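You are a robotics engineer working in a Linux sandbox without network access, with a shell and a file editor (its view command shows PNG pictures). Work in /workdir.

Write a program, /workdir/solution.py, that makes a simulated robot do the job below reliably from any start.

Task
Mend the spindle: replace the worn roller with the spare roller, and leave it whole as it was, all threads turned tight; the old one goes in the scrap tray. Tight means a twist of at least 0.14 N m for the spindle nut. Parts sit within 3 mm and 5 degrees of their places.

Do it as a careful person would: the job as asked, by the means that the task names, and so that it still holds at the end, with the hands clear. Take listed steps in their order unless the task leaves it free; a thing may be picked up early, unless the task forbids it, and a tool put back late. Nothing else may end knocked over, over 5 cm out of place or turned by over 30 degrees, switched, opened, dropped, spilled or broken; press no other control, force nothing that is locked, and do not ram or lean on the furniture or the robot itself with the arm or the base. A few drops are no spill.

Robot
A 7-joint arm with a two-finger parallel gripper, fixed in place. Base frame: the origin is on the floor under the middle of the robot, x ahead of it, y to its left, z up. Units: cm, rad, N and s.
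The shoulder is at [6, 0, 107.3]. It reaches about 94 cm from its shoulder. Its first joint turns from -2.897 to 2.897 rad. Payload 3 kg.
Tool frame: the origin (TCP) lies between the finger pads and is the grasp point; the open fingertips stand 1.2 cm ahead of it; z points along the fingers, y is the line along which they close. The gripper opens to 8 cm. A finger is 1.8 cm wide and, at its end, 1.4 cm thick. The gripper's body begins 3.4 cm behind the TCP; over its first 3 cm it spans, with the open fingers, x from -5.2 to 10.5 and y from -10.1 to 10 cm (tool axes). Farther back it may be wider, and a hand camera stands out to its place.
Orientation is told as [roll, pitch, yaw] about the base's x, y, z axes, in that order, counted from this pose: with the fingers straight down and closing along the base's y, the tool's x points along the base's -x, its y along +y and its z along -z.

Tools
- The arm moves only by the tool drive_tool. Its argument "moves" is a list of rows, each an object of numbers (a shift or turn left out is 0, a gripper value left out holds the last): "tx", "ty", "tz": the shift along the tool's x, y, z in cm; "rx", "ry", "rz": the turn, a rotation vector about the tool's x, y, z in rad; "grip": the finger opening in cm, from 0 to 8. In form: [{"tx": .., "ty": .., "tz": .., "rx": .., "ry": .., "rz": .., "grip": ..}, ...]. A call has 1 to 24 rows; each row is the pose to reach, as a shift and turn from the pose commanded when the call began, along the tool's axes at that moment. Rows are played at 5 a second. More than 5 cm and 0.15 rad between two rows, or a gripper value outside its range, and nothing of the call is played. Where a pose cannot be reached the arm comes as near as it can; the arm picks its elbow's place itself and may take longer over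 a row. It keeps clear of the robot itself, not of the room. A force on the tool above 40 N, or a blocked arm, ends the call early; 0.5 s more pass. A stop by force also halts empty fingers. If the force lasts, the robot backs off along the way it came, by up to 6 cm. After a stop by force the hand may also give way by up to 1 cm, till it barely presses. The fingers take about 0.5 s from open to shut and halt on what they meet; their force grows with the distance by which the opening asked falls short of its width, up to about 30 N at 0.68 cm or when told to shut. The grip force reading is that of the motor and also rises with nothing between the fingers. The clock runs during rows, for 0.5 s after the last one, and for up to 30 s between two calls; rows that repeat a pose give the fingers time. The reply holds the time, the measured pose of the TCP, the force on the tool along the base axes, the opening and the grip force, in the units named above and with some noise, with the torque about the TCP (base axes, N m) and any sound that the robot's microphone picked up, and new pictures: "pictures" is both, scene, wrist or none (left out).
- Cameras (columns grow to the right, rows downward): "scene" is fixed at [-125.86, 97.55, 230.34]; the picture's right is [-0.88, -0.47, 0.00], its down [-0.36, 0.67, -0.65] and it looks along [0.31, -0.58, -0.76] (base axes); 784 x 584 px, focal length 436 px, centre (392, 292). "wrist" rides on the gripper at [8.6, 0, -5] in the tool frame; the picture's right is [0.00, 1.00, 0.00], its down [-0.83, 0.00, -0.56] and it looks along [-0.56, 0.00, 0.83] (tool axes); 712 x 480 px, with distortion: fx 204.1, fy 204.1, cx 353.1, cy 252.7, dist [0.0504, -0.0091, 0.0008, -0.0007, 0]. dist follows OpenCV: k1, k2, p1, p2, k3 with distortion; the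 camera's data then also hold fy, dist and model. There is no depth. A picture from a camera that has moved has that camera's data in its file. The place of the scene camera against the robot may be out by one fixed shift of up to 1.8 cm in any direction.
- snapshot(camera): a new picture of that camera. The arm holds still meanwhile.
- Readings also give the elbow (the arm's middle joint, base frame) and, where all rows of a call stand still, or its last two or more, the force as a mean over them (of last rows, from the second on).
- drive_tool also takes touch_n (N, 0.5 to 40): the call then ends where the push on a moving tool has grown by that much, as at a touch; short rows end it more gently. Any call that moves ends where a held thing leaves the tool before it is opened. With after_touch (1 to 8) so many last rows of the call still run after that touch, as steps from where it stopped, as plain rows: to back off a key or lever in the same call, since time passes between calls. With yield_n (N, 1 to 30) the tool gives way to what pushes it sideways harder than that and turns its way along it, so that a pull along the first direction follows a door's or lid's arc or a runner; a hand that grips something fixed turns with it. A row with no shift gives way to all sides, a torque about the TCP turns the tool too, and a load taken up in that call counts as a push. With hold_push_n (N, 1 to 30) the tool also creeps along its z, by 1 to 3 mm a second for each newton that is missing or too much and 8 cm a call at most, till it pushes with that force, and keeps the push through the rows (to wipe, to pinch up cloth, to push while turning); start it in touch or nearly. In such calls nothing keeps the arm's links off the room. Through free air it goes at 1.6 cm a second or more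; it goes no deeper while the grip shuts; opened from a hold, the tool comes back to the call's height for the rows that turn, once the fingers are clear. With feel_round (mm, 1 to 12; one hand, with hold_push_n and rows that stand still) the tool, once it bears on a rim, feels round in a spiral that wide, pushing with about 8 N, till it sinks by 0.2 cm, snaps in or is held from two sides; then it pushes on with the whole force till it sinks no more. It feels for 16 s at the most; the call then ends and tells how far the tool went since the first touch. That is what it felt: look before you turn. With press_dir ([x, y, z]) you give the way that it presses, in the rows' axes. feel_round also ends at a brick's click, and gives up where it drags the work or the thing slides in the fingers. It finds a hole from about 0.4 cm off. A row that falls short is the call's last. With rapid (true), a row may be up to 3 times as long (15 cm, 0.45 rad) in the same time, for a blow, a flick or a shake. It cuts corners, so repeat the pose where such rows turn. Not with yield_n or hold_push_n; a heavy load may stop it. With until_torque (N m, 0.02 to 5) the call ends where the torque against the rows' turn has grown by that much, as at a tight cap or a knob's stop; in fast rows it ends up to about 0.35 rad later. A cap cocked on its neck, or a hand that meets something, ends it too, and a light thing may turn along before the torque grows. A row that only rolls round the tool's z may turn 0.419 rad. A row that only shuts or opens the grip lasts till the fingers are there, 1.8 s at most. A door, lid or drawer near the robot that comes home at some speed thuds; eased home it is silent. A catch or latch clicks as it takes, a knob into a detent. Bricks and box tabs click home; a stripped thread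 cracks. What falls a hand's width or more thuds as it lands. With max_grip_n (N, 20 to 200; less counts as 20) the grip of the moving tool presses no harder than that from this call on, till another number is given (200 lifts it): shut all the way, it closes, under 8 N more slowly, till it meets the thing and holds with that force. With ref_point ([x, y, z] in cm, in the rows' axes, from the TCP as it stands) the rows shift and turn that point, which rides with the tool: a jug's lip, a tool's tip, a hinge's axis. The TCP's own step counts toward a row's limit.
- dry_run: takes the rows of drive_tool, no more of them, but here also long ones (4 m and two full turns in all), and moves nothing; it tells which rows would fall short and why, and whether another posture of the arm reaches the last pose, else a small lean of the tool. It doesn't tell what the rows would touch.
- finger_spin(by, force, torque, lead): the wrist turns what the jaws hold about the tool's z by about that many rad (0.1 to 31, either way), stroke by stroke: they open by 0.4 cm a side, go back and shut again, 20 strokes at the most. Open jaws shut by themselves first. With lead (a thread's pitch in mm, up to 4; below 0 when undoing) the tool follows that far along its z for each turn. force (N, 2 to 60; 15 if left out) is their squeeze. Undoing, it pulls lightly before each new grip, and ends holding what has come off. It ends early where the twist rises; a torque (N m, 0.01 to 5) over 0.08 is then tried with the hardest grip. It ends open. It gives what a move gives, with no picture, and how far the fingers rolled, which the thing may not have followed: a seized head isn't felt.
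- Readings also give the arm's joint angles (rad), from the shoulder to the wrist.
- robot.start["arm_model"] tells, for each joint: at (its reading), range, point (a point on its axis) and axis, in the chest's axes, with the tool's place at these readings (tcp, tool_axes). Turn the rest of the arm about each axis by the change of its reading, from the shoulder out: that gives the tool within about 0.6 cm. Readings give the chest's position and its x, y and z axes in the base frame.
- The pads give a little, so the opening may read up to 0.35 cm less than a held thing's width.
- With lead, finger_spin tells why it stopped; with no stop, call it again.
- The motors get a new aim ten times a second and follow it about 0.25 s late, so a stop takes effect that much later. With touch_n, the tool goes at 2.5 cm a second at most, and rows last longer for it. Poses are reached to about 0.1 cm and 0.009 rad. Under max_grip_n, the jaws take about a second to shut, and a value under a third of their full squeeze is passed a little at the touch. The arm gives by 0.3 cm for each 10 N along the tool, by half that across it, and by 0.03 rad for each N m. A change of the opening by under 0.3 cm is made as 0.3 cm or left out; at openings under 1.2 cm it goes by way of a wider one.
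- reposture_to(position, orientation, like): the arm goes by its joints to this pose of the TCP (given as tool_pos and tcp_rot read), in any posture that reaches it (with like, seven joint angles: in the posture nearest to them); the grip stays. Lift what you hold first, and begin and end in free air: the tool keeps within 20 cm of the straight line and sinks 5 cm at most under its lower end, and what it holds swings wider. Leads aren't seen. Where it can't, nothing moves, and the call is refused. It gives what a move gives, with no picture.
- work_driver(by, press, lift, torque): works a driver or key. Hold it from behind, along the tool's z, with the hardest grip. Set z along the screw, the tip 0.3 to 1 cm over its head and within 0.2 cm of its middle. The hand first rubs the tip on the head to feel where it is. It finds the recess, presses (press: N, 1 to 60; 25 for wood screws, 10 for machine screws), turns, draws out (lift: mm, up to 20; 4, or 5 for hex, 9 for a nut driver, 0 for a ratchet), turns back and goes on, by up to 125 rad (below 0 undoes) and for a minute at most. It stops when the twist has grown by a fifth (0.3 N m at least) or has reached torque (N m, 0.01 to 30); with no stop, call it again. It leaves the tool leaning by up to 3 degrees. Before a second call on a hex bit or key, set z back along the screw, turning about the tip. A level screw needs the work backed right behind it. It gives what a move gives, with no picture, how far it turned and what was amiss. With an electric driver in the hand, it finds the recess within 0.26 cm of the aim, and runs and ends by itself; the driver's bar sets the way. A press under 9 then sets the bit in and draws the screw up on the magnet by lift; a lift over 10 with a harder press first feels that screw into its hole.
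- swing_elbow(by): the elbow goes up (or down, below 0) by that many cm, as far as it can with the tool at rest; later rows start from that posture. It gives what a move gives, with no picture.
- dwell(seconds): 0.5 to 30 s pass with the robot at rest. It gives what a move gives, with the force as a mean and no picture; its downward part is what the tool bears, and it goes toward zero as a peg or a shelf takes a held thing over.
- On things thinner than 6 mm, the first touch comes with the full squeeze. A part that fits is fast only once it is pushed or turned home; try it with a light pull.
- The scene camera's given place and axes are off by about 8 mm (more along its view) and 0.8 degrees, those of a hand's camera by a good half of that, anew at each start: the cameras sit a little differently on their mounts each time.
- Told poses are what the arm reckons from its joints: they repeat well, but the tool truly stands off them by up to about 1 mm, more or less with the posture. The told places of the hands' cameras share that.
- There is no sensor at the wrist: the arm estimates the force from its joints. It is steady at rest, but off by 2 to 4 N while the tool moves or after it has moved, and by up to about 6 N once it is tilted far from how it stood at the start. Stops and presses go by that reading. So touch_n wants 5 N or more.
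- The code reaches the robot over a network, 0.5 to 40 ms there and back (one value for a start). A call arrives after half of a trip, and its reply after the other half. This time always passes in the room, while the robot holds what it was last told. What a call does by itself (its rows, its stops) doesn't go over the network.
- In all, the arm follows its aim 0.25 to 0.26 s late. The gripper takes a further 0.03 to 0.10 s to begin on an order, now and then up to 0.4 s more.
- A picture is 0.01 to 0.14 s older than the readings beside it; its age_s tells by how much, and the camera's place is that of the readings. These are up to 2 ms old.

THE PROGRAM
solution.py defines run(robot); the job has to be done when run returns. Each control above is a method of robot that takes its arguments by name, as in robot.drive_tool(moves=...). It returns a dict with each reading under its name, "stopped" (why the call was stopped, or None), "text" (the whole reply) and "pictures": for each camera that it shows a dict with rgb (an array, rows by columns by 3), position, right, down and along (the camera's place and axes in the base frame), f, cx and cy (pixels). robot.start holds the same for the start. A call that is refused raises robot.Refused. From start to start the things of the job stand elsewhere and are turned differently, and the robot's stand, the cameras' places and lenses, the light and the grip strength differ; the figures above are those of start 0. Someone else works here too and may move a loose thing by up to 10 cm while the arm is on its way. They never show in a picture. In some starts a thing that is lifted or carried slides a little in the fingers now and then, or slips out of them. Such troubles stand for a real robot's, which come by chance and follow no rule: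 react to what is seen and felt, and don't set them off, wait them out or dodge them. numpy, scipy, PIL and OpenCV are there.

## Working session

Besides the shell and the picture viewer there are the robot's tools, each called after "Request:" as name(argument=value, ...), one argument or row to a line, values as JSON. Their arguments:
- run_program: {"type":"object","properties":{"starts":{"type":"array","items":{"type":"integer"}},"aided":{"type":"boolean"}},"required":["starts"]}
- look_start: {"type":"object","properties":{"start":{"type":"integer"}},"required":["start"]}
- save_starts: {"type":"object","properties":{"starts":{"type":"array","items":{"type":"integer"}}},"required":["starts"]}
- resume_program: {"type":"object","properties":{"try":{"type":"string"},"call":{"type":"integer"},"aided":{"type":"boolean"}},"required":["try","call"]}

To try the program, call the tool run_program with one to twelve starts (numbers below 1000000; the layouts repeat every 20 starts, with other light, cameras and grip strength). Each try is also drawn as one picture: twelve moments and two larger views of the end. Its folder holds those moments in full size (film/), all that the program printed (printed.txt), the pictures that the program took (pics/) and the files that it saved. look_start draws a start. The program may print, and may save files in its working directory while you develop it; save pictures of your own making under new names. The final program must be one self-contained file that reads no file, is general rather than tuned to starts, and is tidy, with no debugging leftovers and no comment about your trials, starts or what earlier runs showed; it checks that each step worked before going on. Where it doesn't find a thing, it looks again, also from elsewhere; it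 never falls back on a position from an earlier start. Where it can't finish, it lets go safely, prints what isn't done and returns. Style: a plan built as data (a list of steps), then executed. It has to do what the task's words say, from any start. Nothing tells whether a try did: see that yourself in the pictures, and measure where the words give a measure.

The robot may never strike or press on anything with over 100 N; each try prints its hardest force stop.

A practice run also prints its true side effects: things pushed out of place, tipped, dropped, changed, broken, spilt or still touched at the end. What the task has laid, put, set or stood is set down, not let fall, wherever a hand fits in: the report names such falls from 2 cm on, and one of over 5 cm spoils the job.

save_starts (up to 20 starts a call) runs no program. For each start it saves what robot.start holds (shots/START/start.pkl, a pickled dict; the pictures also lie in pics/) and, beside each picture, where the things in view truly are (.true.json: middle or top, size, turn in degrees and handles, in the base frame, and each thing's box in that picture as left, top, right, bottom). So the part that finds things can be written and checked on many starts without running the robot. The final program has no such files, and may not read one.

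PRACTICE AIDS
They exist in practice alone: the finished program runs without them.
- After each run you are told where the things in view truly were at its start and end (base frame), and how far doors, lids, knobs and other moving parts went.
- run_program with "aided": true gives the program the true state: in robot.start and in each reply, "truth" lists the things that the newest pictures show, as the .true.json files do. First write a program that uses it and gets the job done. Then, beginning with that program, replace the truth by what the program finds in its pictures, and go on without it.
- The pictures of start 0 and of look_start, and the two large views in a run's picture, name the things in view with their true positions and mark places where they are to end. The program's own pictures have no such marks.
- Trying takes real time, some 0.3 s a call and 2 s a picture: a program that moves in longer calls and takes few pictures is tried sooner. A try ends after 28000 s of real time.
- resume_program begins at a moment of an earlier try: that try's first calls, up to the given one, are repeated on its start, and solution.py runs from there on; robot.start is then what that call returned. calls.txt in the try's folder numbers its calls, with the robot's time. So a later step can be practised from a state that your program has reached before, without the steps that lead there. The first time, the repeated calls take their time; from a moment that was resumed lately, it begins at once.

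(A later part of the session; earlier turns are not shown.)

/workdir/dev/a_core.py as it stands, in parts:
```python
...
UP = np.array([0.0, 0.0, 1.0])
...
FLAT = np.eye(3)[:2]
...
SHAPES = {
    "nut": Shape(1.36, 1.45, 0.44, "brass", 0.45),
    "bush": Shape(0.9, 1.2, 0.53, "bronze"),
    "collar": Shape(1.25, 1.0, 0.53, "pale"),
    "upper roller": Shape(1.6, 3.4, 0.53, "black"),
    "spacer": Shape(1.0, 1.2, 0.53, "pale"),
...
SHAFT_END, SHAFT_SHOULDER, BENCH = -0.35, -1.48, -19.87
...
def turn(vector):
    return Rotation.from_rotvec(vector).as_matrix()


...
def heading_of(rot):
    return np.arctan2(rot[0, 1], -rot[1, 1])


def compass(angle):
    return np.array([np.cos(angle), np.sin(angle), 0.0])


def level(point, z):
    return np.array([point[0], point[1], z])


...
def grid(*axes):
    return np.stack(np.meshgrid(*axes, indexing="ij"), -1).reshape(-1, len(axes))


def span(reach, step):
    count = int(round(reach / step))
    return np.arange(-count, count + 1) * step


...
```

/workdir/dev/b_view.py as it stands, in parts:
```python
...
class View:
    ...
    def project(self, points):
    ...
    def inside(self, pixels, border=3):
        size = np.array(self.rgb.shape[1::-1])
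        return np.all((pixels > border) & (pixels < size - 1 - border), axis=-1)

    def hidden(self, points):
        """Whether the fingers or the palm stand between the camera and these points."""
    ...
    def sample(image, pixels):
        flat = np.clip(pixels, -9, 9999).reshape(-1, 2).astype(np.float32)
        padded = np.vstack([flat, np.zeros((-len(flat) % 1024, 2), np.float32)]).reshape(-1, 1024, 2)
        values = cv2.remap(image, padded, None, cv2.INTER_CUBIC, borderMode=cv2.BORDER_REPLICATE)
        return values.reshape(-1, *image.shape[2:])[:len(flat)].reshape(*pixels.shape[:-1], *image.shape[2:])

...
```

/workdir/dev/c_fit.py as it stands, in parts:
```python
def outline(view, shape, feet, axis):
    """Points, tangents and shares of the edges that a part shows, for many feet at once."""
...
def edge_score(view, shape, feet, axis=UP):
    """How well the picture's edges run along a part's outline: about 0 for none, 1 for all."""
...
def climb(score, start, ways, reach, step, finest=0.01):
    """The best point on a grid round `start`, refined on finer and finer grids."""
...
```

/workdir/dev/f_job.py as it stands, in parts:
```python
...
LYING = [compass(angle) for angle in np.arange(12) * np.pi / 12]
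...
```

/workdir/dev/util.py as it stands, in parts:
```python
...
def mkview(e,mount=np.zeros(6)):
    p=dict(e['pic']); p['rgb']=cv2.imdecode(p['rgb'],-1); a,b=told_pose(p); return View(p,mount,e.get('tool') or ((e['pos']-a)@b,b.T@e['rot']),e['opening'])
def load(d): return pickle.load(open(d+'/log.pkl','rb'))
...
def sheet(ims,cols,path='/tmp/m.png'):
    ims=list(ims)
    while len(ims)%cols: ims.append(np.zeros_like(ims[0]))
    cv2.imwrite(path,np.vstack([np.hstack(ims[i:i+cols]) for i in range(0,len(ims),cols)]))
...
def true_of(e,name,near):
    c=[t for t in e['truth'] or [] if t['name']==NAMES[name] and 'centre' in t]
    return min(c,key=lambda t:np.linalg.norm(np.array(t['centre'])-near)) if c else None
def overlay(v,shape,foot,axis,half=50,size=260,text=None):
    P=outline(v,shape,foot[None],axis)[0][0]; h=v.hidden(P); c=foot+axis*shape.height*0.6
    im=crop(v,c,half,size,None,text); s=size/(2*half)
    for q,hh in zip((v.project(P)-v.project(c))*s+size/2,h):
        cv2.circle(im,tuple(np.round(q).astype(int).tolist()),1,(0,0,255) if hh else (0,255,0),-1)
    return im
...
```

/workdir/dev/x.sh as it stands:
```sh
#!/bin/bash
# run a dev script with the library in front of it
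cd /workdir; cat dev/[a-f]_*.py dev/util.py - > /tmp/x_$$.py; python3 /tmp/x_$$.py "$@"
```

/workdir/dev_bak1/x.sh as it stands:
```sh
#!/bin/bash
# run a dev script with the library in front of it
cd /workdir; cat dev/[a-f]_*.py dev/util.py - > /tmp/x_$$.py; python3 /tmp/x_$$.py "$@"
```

```bash
cd /workdir; dev/x.sh <<'EOF'
for n in (2,3,4,5,6,8,9,10,11):
    log=load(f'runs/017_start{n}')['log']; top=log[-1]['top']
    tt=[t for e in log[:14] for t in e['truth'] or [] if t['name']=='spindle nut'][0]['centre']; off=top-np.array(tt)-0.77*UP
    print('==',n,'top err',off)
    for i,e in enumerate(log):
        if e['held'] and e['tag'] in('pick','fit'):
            name=e['held']; site,foot,axis=e['parts'][name]; h=SHAPES[name].height
            t=true_of(e,name,e['pos'])
            after=log[i+1]['parts'][name][1] if log[i+1]['held'] else None
            v=mkview(e,e['mount']); ax=v.tool_rot@axis
            f,sc=climb(lambda feet: edge_score(v, SHAPES[name], feet, ax), v.tool_pos + v.tool_rot @ foot, FLAT, 0.5, 0.04, 0.005)
            R=turn(UP*heading_of(e['rot']))
            prior=e['pos']+e['rot']@foot
            if t is None or np.linalg.norm(np.array(t['centre'])-prior)>3: print(i,e['tag'],name,'no truth',((f-prior)@R)[:2]); continue
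            true=np.array(t['centre'])-h/2*UP+off
            print(i,e['tag'],name[:6].ljust(6),'true-prior',np.round((true-prior)@R,2),'true-fit',np.round((true-f)@R,2)[:2],'tilt',t['tilt'],'sc %.2f'%sc)
EOF
```

```text
== 2 top err [-0.071  0.005 -0.049]
34 pick spare  true-prior [-0.02  0.02  0.  ] true-fit [0.01 0.01] tilt 0 sc 0.55
35 fit spare  true-prior [-0.13  0.06 -0.  ] true-fit [-0.08 -0.01] tilt 0 sc 0.47
39 pick spacer true-prior [-0.08  0.04  0.  ] true-fit [-0.07  0.03] tilt 0 sc 0.59
40 fit spacer true-prior [-0.11  0.06 -0.  ] true-fit [-0.06  0.08] tilt 0 sc 0.40
44 pick upper  true-prior [-0.06  0.02  0.  ] true-fit [-0.1   0.07] tilt 0 sc 0.53
45 fit upper  true-prior [-0.21  0.06  0.04] true-fit [-0.11  0.03] tilt 1 sc 0.49
49 pick collar true-prior [-0.13  0.06  0.  ] true-fit [-0.14  0.08] tilt 0 sc 0.45
50 fit collar true-prior [-0.21  0.1  -0.03] true-fit [-0.12  0.12] tilt 0 sc 0.40
54 pick bush   true-prior [-0.09  0.04  0.  ] true-fit [-0.11  0.05] tilt 0 sc 0.48
55 fit bush   true-prior [-0.22  0.06  0.01] true-fit [-0.17  0.03] tilt 0 sc 0.47
59 pick nut    true-prior [-0.1   0.14 -0.02] true-fit [-0.06  0.14] tilt 1 sc 0.52
60 fit nut    true-prior [-0.09  0.1  -0.03] true-fit [-0.04  0.11] tilt 1 sc 0.48
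== 3 top err [-0.042 -0.044 -0.014]
40 pick spare  true-prior [-0.02 -0.07  0.  ] true-fit [-0.04 -0.08] tilt 0 sc 0.60
44 pick spare  true-prior [-0.08 -0.09  0.  ] true-fit [-0.07 -0.05] tilt 0 sc 0.59
45 fit spare  true-prior [-0.01 -0.07 -0.02] true-fit [-0.09  0.02] tilt 0 sc 0.46
52 pick spacer true-prior [ 0.11 -0.08  0.  ] true-fit [ 0.04 -0.03] tilt 0 sc 0.61
53 fit spacer true-prior [ 0.06 -0.06  0.07] true-fit [0.   0.02] tilt 0 sc 0.37
57 pick upper  true-prior [0.02 0.   0.  ] true-fit [-0.12 -0.02] tilt 0 sc 0.55
58 fit upper  true-prior [-0.1  -0.04 -0.01] true-fit [-0.08 -0.02] tilt 0 sc 0.52
62 pick collar true-prior [-0.08 -0.01  0.  ] true-fit [-0.12 -0.02] tilt 0 sc 0.43
63 fit collar true-prior [-0.02 -0.11  0.  ] true-fit [-0.06 -0.07] tilt 0 sc 0.41
67 pick bush   true-prior [-0.03 -0.03  0.  ] true-fit [-0.05 -0.03] tilt 0 sc 0.49
71 pick bush   true-prior [-0.05 -0.09  0.  ] true-fit [-0.02 -0.09] tilt 0 sc 0.53
72 fit bush   true-prior [ 0.03 -0.07  0.07] true-fit [-0.04 -0.  ] tilt 1 sc 0.48
76 pick nut    true-prior [-0.05  0.   -0.02] true-fit [-0.05  0.01] tilt 0 sc 0.58
77 fit nut    true-prior [ 0.01 -0.08  0.03] true-fit [-0.03 -0.03] tilt 1 sc 0.52
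== 4 top err [-0.102  0.036 -0.047]
34 pick spare  true-prior [-0.  0.  0.] true-fit [-0.03 -0.01] tilt 0 sc 0.55
35 fit spare  true-prior [-0.06  0.04 -0.02] true-fit [-0.09 -0.02] tilt 1 sc 0.41
42 pick spacer true-prior [-0.03 -0.03  0.  ] true-fit [-0.06  0.03] tilt 0 sc 0.51
43 fit spacer true-prior [-0.06 -0.04  0.03] true-fit [-0.12 -0.01] tilt 1 sc 0.33
47 pick upper  true-prior [-0.04 -0.03  0.  ] true-fit [-0.09  0.02] tilt 0 sc 0.51
48 fit upper  true-prior [-0.09 -0.03 -0.02] true-fit [-0.13 -0.02] tilt 0 sc 0.47
52 pick collar true-prior [-0.11 -0.03  0.  ] true-fit [-0.07 -0.03] tilt 0 sc 0.42
56 pick collar true-prior [-0.02 -0.08  0.  ] true-fit [ 0.09 -0.07] tilt 0 sc 0.43
60 pick collar true-prior [-0.11 -0.08  0.  ] true-fit [ 0.07 -0.06] tilt 0 sc 0.43
64 pick collar true-prior [-0.1  -0.11  0.  ] true-fit [ 0.01 -0.07] tilt 0 sc 0.45
65 fit collar true-prior [ 0.02 -0.03  0.06] true-fit [ 0.03 -0.01] tilt 0 sc 0.41
69 pick bush   true-prior [-0.07 -0.11  0.  ] true-fit [-0.02 -0.08] tilt 0 sc 0.50
70 fit bush   true-prior [-0.01 -0.01  0.02] true-fit [-0.04 -0.05] tilt 1 sc 0.46
74 pick nut    true-prior [-0.06 -0.09 -0.02] true-fit [-0.01 -0.1 ] tilt 0 sc 0.50
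78 pick nut    true-prior [-0.1   0.03  0.08] true-fit [0.12 0.03] tilt 0 sc 0.54
79 fit nut    true-prior [0.09 0.03 0.05] true-fit [ 0.13 -0.02] tilt 0 sc 0.50
== 5 top err [-0.006 -0.059 -0.03 ]
33 pick spare  true-prior [-0.05  0.11  0.  ] true-fit [-0.05  0.01] tilt 1 sc 0.54
34 fit spare  true-prior [-0.09 -0.01 -0.05] true-fit [-0.03  0.03] tilt 0 sc 0.51
38 pick spacer true-prior [-0.07 -0.01  0.  ] true-fit [-0.03 -0.03] tilt 0 sc 0.60
39 fit spacer true-prior [-0.06 -0.11 -0.04] true-fit [-0.01 -0.03] tilt 0 sc 0.45
43 pick upper  true-prior [ 0.   -0.05  0.  ] true-fit [-0.07  0.03] tilt 0 sc 0.60
44 fit upper  true-prior [-0.06 -0.03 -0.01] true-fit [-0.    0.02] tilt 0 sc 0.57
48 pick collar true-prior [-0.07 -0.11  0.  ] true-fit [-0.09 -0.07] tilt 0 sc 0.50
49 fit collar true-prior [-0.2  -0.09  0.02] true-fit [-0.01 -0.02] tilt 0 sc 0.46
53 pick bush   true-prior [-0.14  0.02  0.  ] true-fit [-0.04 -0.01] tilt 0 sc 0.43
54 fit bush   true-prior [-0.15 -0.11 -0.01] true-fit [-0.08 -0.04] tilt 0 sc 0.50
58 pick nut    true-prior [-0.01  0.   -0.02] true-fit [-0.04  0.01] tilt 0 sc 0.56
59 fit nut    true-prior [-0.12 -0.08 -0.01] true-fit [-0.02 -0.08] tilt 0 sc 0.48
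== 6 top err [ 0.017 -0.022  0.018]
34 pick spare  true-prior [ 0.05 -0.02  0.  ] true-fit [0.05 0.05] tilt 0 sc 0.57
35 fit spare  true-prior [ 0.04 -0.02  0.03] true-fit [0.04 0.02] tilt 1 sc 0.53
39 pick spacer true-prior [-0.   -0.02  0.  ] true-fit [-0. -0.] tilt 0 sc 0.55
40 fit spacer true-prior [ 0.02 -0.12  0.02] true-fit [ 0.03 -0.07] tilt 0 sc 0.40
44 pick upper  true-prior [-0.02 -0.11  0.  ] true-fit [-0.05 -0.04] tilt 0 sc 0.52
45 fit upper  true-prior [-0.05 -0.09 -0.05] true-fit [-0.1  -0.01] tilt 0 sc 0.48
49 pick collar true-prior [-0.09 -0.01  0.  ] true-fit [-0.04 -0.04] tilt 0 sc 0.40
50 fit collar true-prior [-0.07 -0.12 -0.01] true-fit [-0.05 -0.04] tilt 0 sc 0.34
54 pick bush   true-prior [-0.02 -0.09  0.  ] true-fit [-0.01 -0.04] tilt 0 sc 0.46
55 fit bush   true-prior [-0.05 -0.    0.04] true-fit [-0.06  0.07] tilt 1 sc 0.45
59 pick nut    true-prior [ 0.07 -0.04 -0.02] true-fit [-0.01 -0.03] tilt 0 sc 0.50
60 fit nut    true-prior [-0.07 -0.   -0.1 ] true-fit [-0.06  0.05] tilt 1 sc 0.44
== 8 top err [-0.005  0.036  0.064]
34 pick spare  true-prior [ 0.01 -0.04  0.  ] true-fit [-0.03  0.1 ] tilt 0 sc 0.55
35 fit spare  true-prior [-0.06 -0.   -0.01] true-fit [-0.04  0.01] tilt 0 sc 0.41
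39 pick spacer true-prior [ 0.01 -0.03  0.  ] true-fit [0.05 0.04] tilt 0 sc 0.42
40 fit spacer true-prior [ 0.06 -0.    0.01] true-fit [0.06 0.12] tilt 0 sc 0.24
44 pick upper  true-prior [-0.   -0.03  0.  ] true-fit [-0.13  0.01] tilt 0 sc 0.39
45 fit upper  true-prior [-0.14 -0.   -0.06] true-fit [-0.05  0.04] tilt 0 sc 0.42
49 pick collar true-prior [-0.07 -0.03  0.  ] true-fit [-0.03  0.01] tilt 0 sc 0.42
50 fit collar true-prior [-0.15 -0.03  0.07] true-fit [-0.09  0.02] tilt 0 sc 0.37
54 pick bush   true-prior [-0.03  0.02  0.  ] true-fit [-0.09  0.09] tilt 0 sc 0.46
55 fit bush   true-prior [-0.18  0.02 -0.18] true-fit [-0.38  0.06] tilt 0 sc 0.39
59 pick nut    true-prior [-0.06 -0.06 -0.02] true-fit [-0.1   0.03] tilt 0 sc 0.49
60 fit nut    true-prior [-0.11 -0.01 -0.02] true-fit [-0.07  0.01] tilt 0 sc 0.50
61 fit nut    true-prior [ 0.18  0.03 -0.3 ] true-fit [-0.45  0.13] tilt 0 sc 0.34
== 9 top err [-0.084  0.083 -0.181]
35 pick spare  true-prior [0.08 0.12 0.  ] true-fit [0.11 0.04] tilt 0 sc 0.58
36 fit spare  true-prior [0.06 0.03 0.05] true-fit [ 0.05 -0.03] tilt 1 sc 0.45
40 pick spacer true-prior [0.14 0.09 0.1 ] true-fit [0.09 0.05] tilt 0 sc 0.54
41 fit spacer true-prior [0.11 0.   0.06] true-fit [ 0.07 -0.05] tilt 0 sc 0.36
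45 pick upper  true-prior [0.01 0.04 0.  ] true-fit [-0.02  0.02] tilt 0 sc 0.47
46 fit upper  true-prior [-0.03  0.11 -0.  ] true-fit [0.04 0.06] tilt 0 sc 0.48
50 pick collar true-prior [0.08 0.07 0.  ] true-fit [-0.09  0.09] tilt 0 sc 0.41
== 10 top err [0.05  0.081 0.078]
34 pick spare  true-prior [-0.05  0.04  0.  ] true-fit [-0. -0.] tilt 0 sc 0.58
35 fit spare  true-prior [ 0.03  0.02 -0.04] true-fit [-0.01  0.01] tilt 0 sc 0.47
39 pick spacer true-prior [-0.07  0.05  0.  ] true-fit [-0.04  0.06] tilt 1 sc 0.58
40 fit spacer true-prior [ 0.09  0.07 -0.07] true-fit [0.06 0.06] tilt 0 sc 0.38
44 pick upper  true-prior [-0.07  0.04  0.  ] true-fit [-0.05 -0.05] tilt 0 sc 0.57
45 fit upper  true-prior [-0.04 -0.1  -0.  ] true-fit [-0.06 -0.09] tilt 0 sc 0.55
49 pick collar true-prior [-0.07 -0.    0.  ] true-fit [-0.13 -0.04] tilt 0 sc 0.49
50 fit collar true-prior [-0.08 -0.03  0.01] true-fit [-0.03 -0.06] tilt 0 sc 0.43
54 pick bush   true-prior [-0.1   0.03  0.  ] true-fit [0.03 0.01] tilt 0 sc 0.50
55 fit bush   true-prior [-0.01 -0.03 -0.05] true-fit [-0.14  0.03] tilt 0 sc 0.46
59 pick nut    true-prior [-0.09  0.01 -0.02] true-fit [-0.08 -0.01] tilt 0 sc 0.51
60 fit nut    true-prior [0.   0.04 0.  ] true-fit [-0.01  0.04] tilt 0 sc 0.46
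== 11 top err [0.008 0.042 0.06 ]
34 pick spare  true-prior [-0.02  0.01  0.  ] true-fit [0.1 0. ] tilt 0 sc 0.50
39 pick spare  true-prior [-0.02  0.01  0.  ] true-fit [-0.03  0.03] tilt 0 sc 0.52
40 fit spare  true-prior [0.04 0.09 0.05] true-fit [-0.02  0.05] tilt 0 sc 0.48
44 pick spacer true-prior [-0.03  0.05  0.  ] true-fit [-0.02  0.01] tilt 0 sc 0.56
45 fit spacer true-prior [ 0.07 -0.   -0.02] true-fit [0.01 0.02] tilt 0 sc 0.34
52 pick upper  true-prior [-0.01  0.12  0.  ] true-fit [-0.    0.05] tilt 1 sc 0.55
53 fit upper  true-prior [-0.02  0.1  -0.04] true-fit [-0.    0.05] tilt 0 sc 0.53
57 pick collar true-prior [-0.02  0.    0.  ] true-fit [ 0.08 -0.02] tilt 1 sc 0.40
58 fit collar true-prior [0.06 0.04 0.07] true-fit [ 0.22 -0.01] tilt 1 sc 0.42
62 pick bush   true-prior [0.02 0.02 0.  ] true-fit [0.09 0.02] tilt 0 sc 0.49
63 fit bush   true-prior [ 0.1   0.04 -0.03] true-fit [ 0.15 -0.01] tilt 0 sc 0.50
67 pick nut    true-prior [-0.02  0.05 -0.02] true-fit [ 0.04 -0.04] tilt 0 sc 0.48
68 fit nut    true-prior [ 0.13  0.05 -0.  ] true-fit [0.17 0.02] tilt 0 sc 0.44
```

```bash
cd /workdir; dev/x.sh <<'EOF'
log=load('runs/017_start10')['log']; base=log[-1]['top']+BENCH*UP; mount=log[-1]['mount']
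R=turn(UP*np.radians(-45)); g=grid(span(7,0.035),span(7,0.035),[0.]).reshape(401,401,3)
ims=[]
views=[mkview(e,mount) for e in log]
d=[np.linalg.norm(v.pos-base) for v in views]
print(np.round(d))
idx=[i for i in np.argsort(d)][:4]
for z in (0.5,2.4):
  for i in idx:
    v=views[i]; P=base+z*UP+g@R.T
    im=np.clip(v.sample(v.rgb,v.project(P))*1.3,0,255).astype(np.uint8)[...,::-1].copy()
    for k in range(-6,7):
        c=int(round(200+k/0.035)); im[c,::4]=(0,255,0); im[::4,c]=(0,255,0)
    cv2.putText(im,f'{i} z{z}',(2,12),0,0.45,(0,255,255),1); ims.append(im)
sheet(ims,4)
EOF
```

```text
[54. 53. 55. 38. 39. 30. 29. 30. 29. 34. 34. 33. 41. 31. 35. 23. 31. 30. 13. 31. 29. 12. 31. 32. 17. 35. 37. 21. 35. 37. 25. 23. 40. 28. 25. 35. 31. 38. 21. 20. 34. 31. 31. 17. 14. 32. 31. 31. 12.
 11. 30. 31. 31. 13. 12. 30. 31. 36. 23. 22. 30. 31.]
```

View /tmp/m.png

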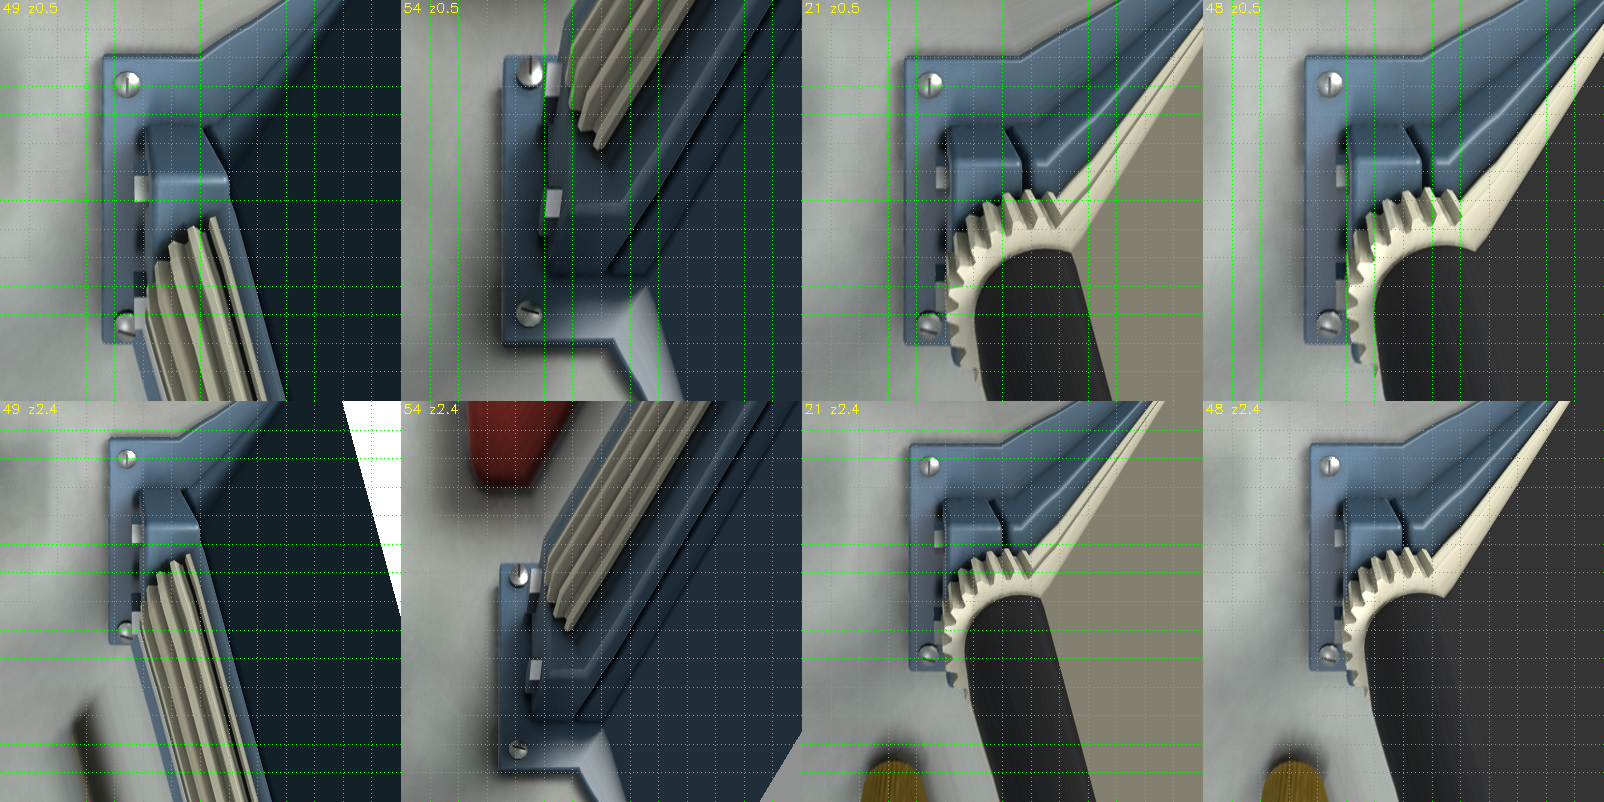

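```bash
cd /workdir; dev/x.sh <<'EOF'
log=load('runs/017_start9')['log']; sh=SHAPES['collar']; ims=[]
def parts(view, shape, feet, axis):
    points, tangents = outline(view, shape, feet, axis)
    pixels = view.project(points)
    along = (view.project(points + 0.01 * tangents) - pixels) * 100
    length = np.linalg.norm(along, axis=-1); along /= length[..., None] + 1e-9
    gx, gy = (view.sample(slope, pixels) for slope in view.slope)
    across = np.linalg.norm(gx * along[..., 1:] - gy * along[..., :1], axis=-1)
    astray = np.linalg.norm(gx * along[..., :1] + gy * along[..., 1:], axis=-1)
    strength = (across - astray) / (across + astray + 0.12)
    weight = length * view.inside(pixels) * ~view.hidden(points)
    d=np.array([compass(a)[:2] for a in np.arange(6)*np.pi/6]); share=(along@d.T)**4
    return np.round(1.2*np.einsum('np,npk->nk',weight*strength,share)/np.einsum('np,npk->nk',weight+0.2*length,share),2)[0]
C=[(51,[9.09,36.43,75.07],[1,0,0]),(54,[44.2,44.91,75.07],[-.26,.97,0]),(57,[27.74,45.75,75.07],[0,1,0]),(60,[20.53,74.4,75.07],[.97,.26,0])]
for i,f,a in C:
    v=mkview(log[i],log[i]['mount']); f=np.array(f); a=np.array(a,float)
    ims.append(overlay(v,sh,f,a,half=30,text=str(i))); print(i,edge_score(v,sh,f[None],a),parts(v,sh,f[None],a))
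for i,_,_ in C:
    v=mkview(log[i],log[i]['mount'])
    f,sc=climb(lambda F: edge_score(v,sh,F),np.array([9.5,69.4,73.82]),FLAT,0.5,0.08); ims.append(overlay(v,sh,f,UP,half=30,text=str(i))); print(i,f,sc,parts(v,sh,f[None],UP))
l=load('runs/014_start3')['log']
for i in (55,58):
    e=l[i]; v=mkview(e,e['mount']); t=true_of(e,'collar',e['pos']); print(t)
    if t:
        best=max(((*climb(lambda F: edge_score(v,sh,F,a),level(t['centre'],e['top'][2]+BENCH+1.25)-a*0.5,FLAT,0.4,0.08)[::-1],a) for a in LYING),key=lambda x:x[0])
        print(best,parts(v,sh,best[1][None],best[2])); ims.append(overlay(v,sh,best[1],best[2],half=30,text=str(i)))
sheet(ims,4)
EOF
```

```text
51 [0.595] [ 0.71  0.71  0.68  0.01 -0.42  0.29]
54 [0.643] [0.27 0.34 0.66 0.67 0.67 0.62]
57 [0.546] [0.12 0.49 0.61 0.61 0.58 0.17]
60 [0.561] [ 0.64  0.59  0.01 -0.06  0.51  0.64]
51 [ 9.3  69.45 73.82] 0.43186016488539863 [0.42 0.46 0.49 0.46 0.39 0.38]
54 [ 9.34 69.65 73.82] 0.6327836524817934 [0.62 0.57 0.61 0.67 0.68 0.68]
57 [ 8.81 68.71 73.82] 0.0 [0. 0. 0. 0. 0. 0.]
60 [ 9.36 69.61 73.82] 0.18150297549599764 [0.24 0.24 0.1  0.1  0.15 0.18]
{'name': 'steel collar', 'centre': [59.5, 31.7, 75.2], 'size': [2.6, 2.5, 1.0], 'yaw': -101.0, 'tilt': 90, 'foot_top_z': [73.6, 76.9]}
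(np.float64(0.39910651656560475), array([60.003, 31.841, 75.252]), array([-0.966,  0.259,  0.   ])) [0.44 0.4  0.19 0.18 0.38 0.44]
{'name': 'steel collar', 'centre': [59.5, 31.7, 75.2], 'size': [2.6, 2.5, 1.0], 'yaw': -101.0, 'tilt': 90, 'foot_top_z': [73.6, 76.9]}
(np.float64(0.3235693923892892), array([58.97 , 31.7  , 75.252]), array([1., 0., 0.])) [0.36 0.35 0.31 0.28 0.31 0.33]
```

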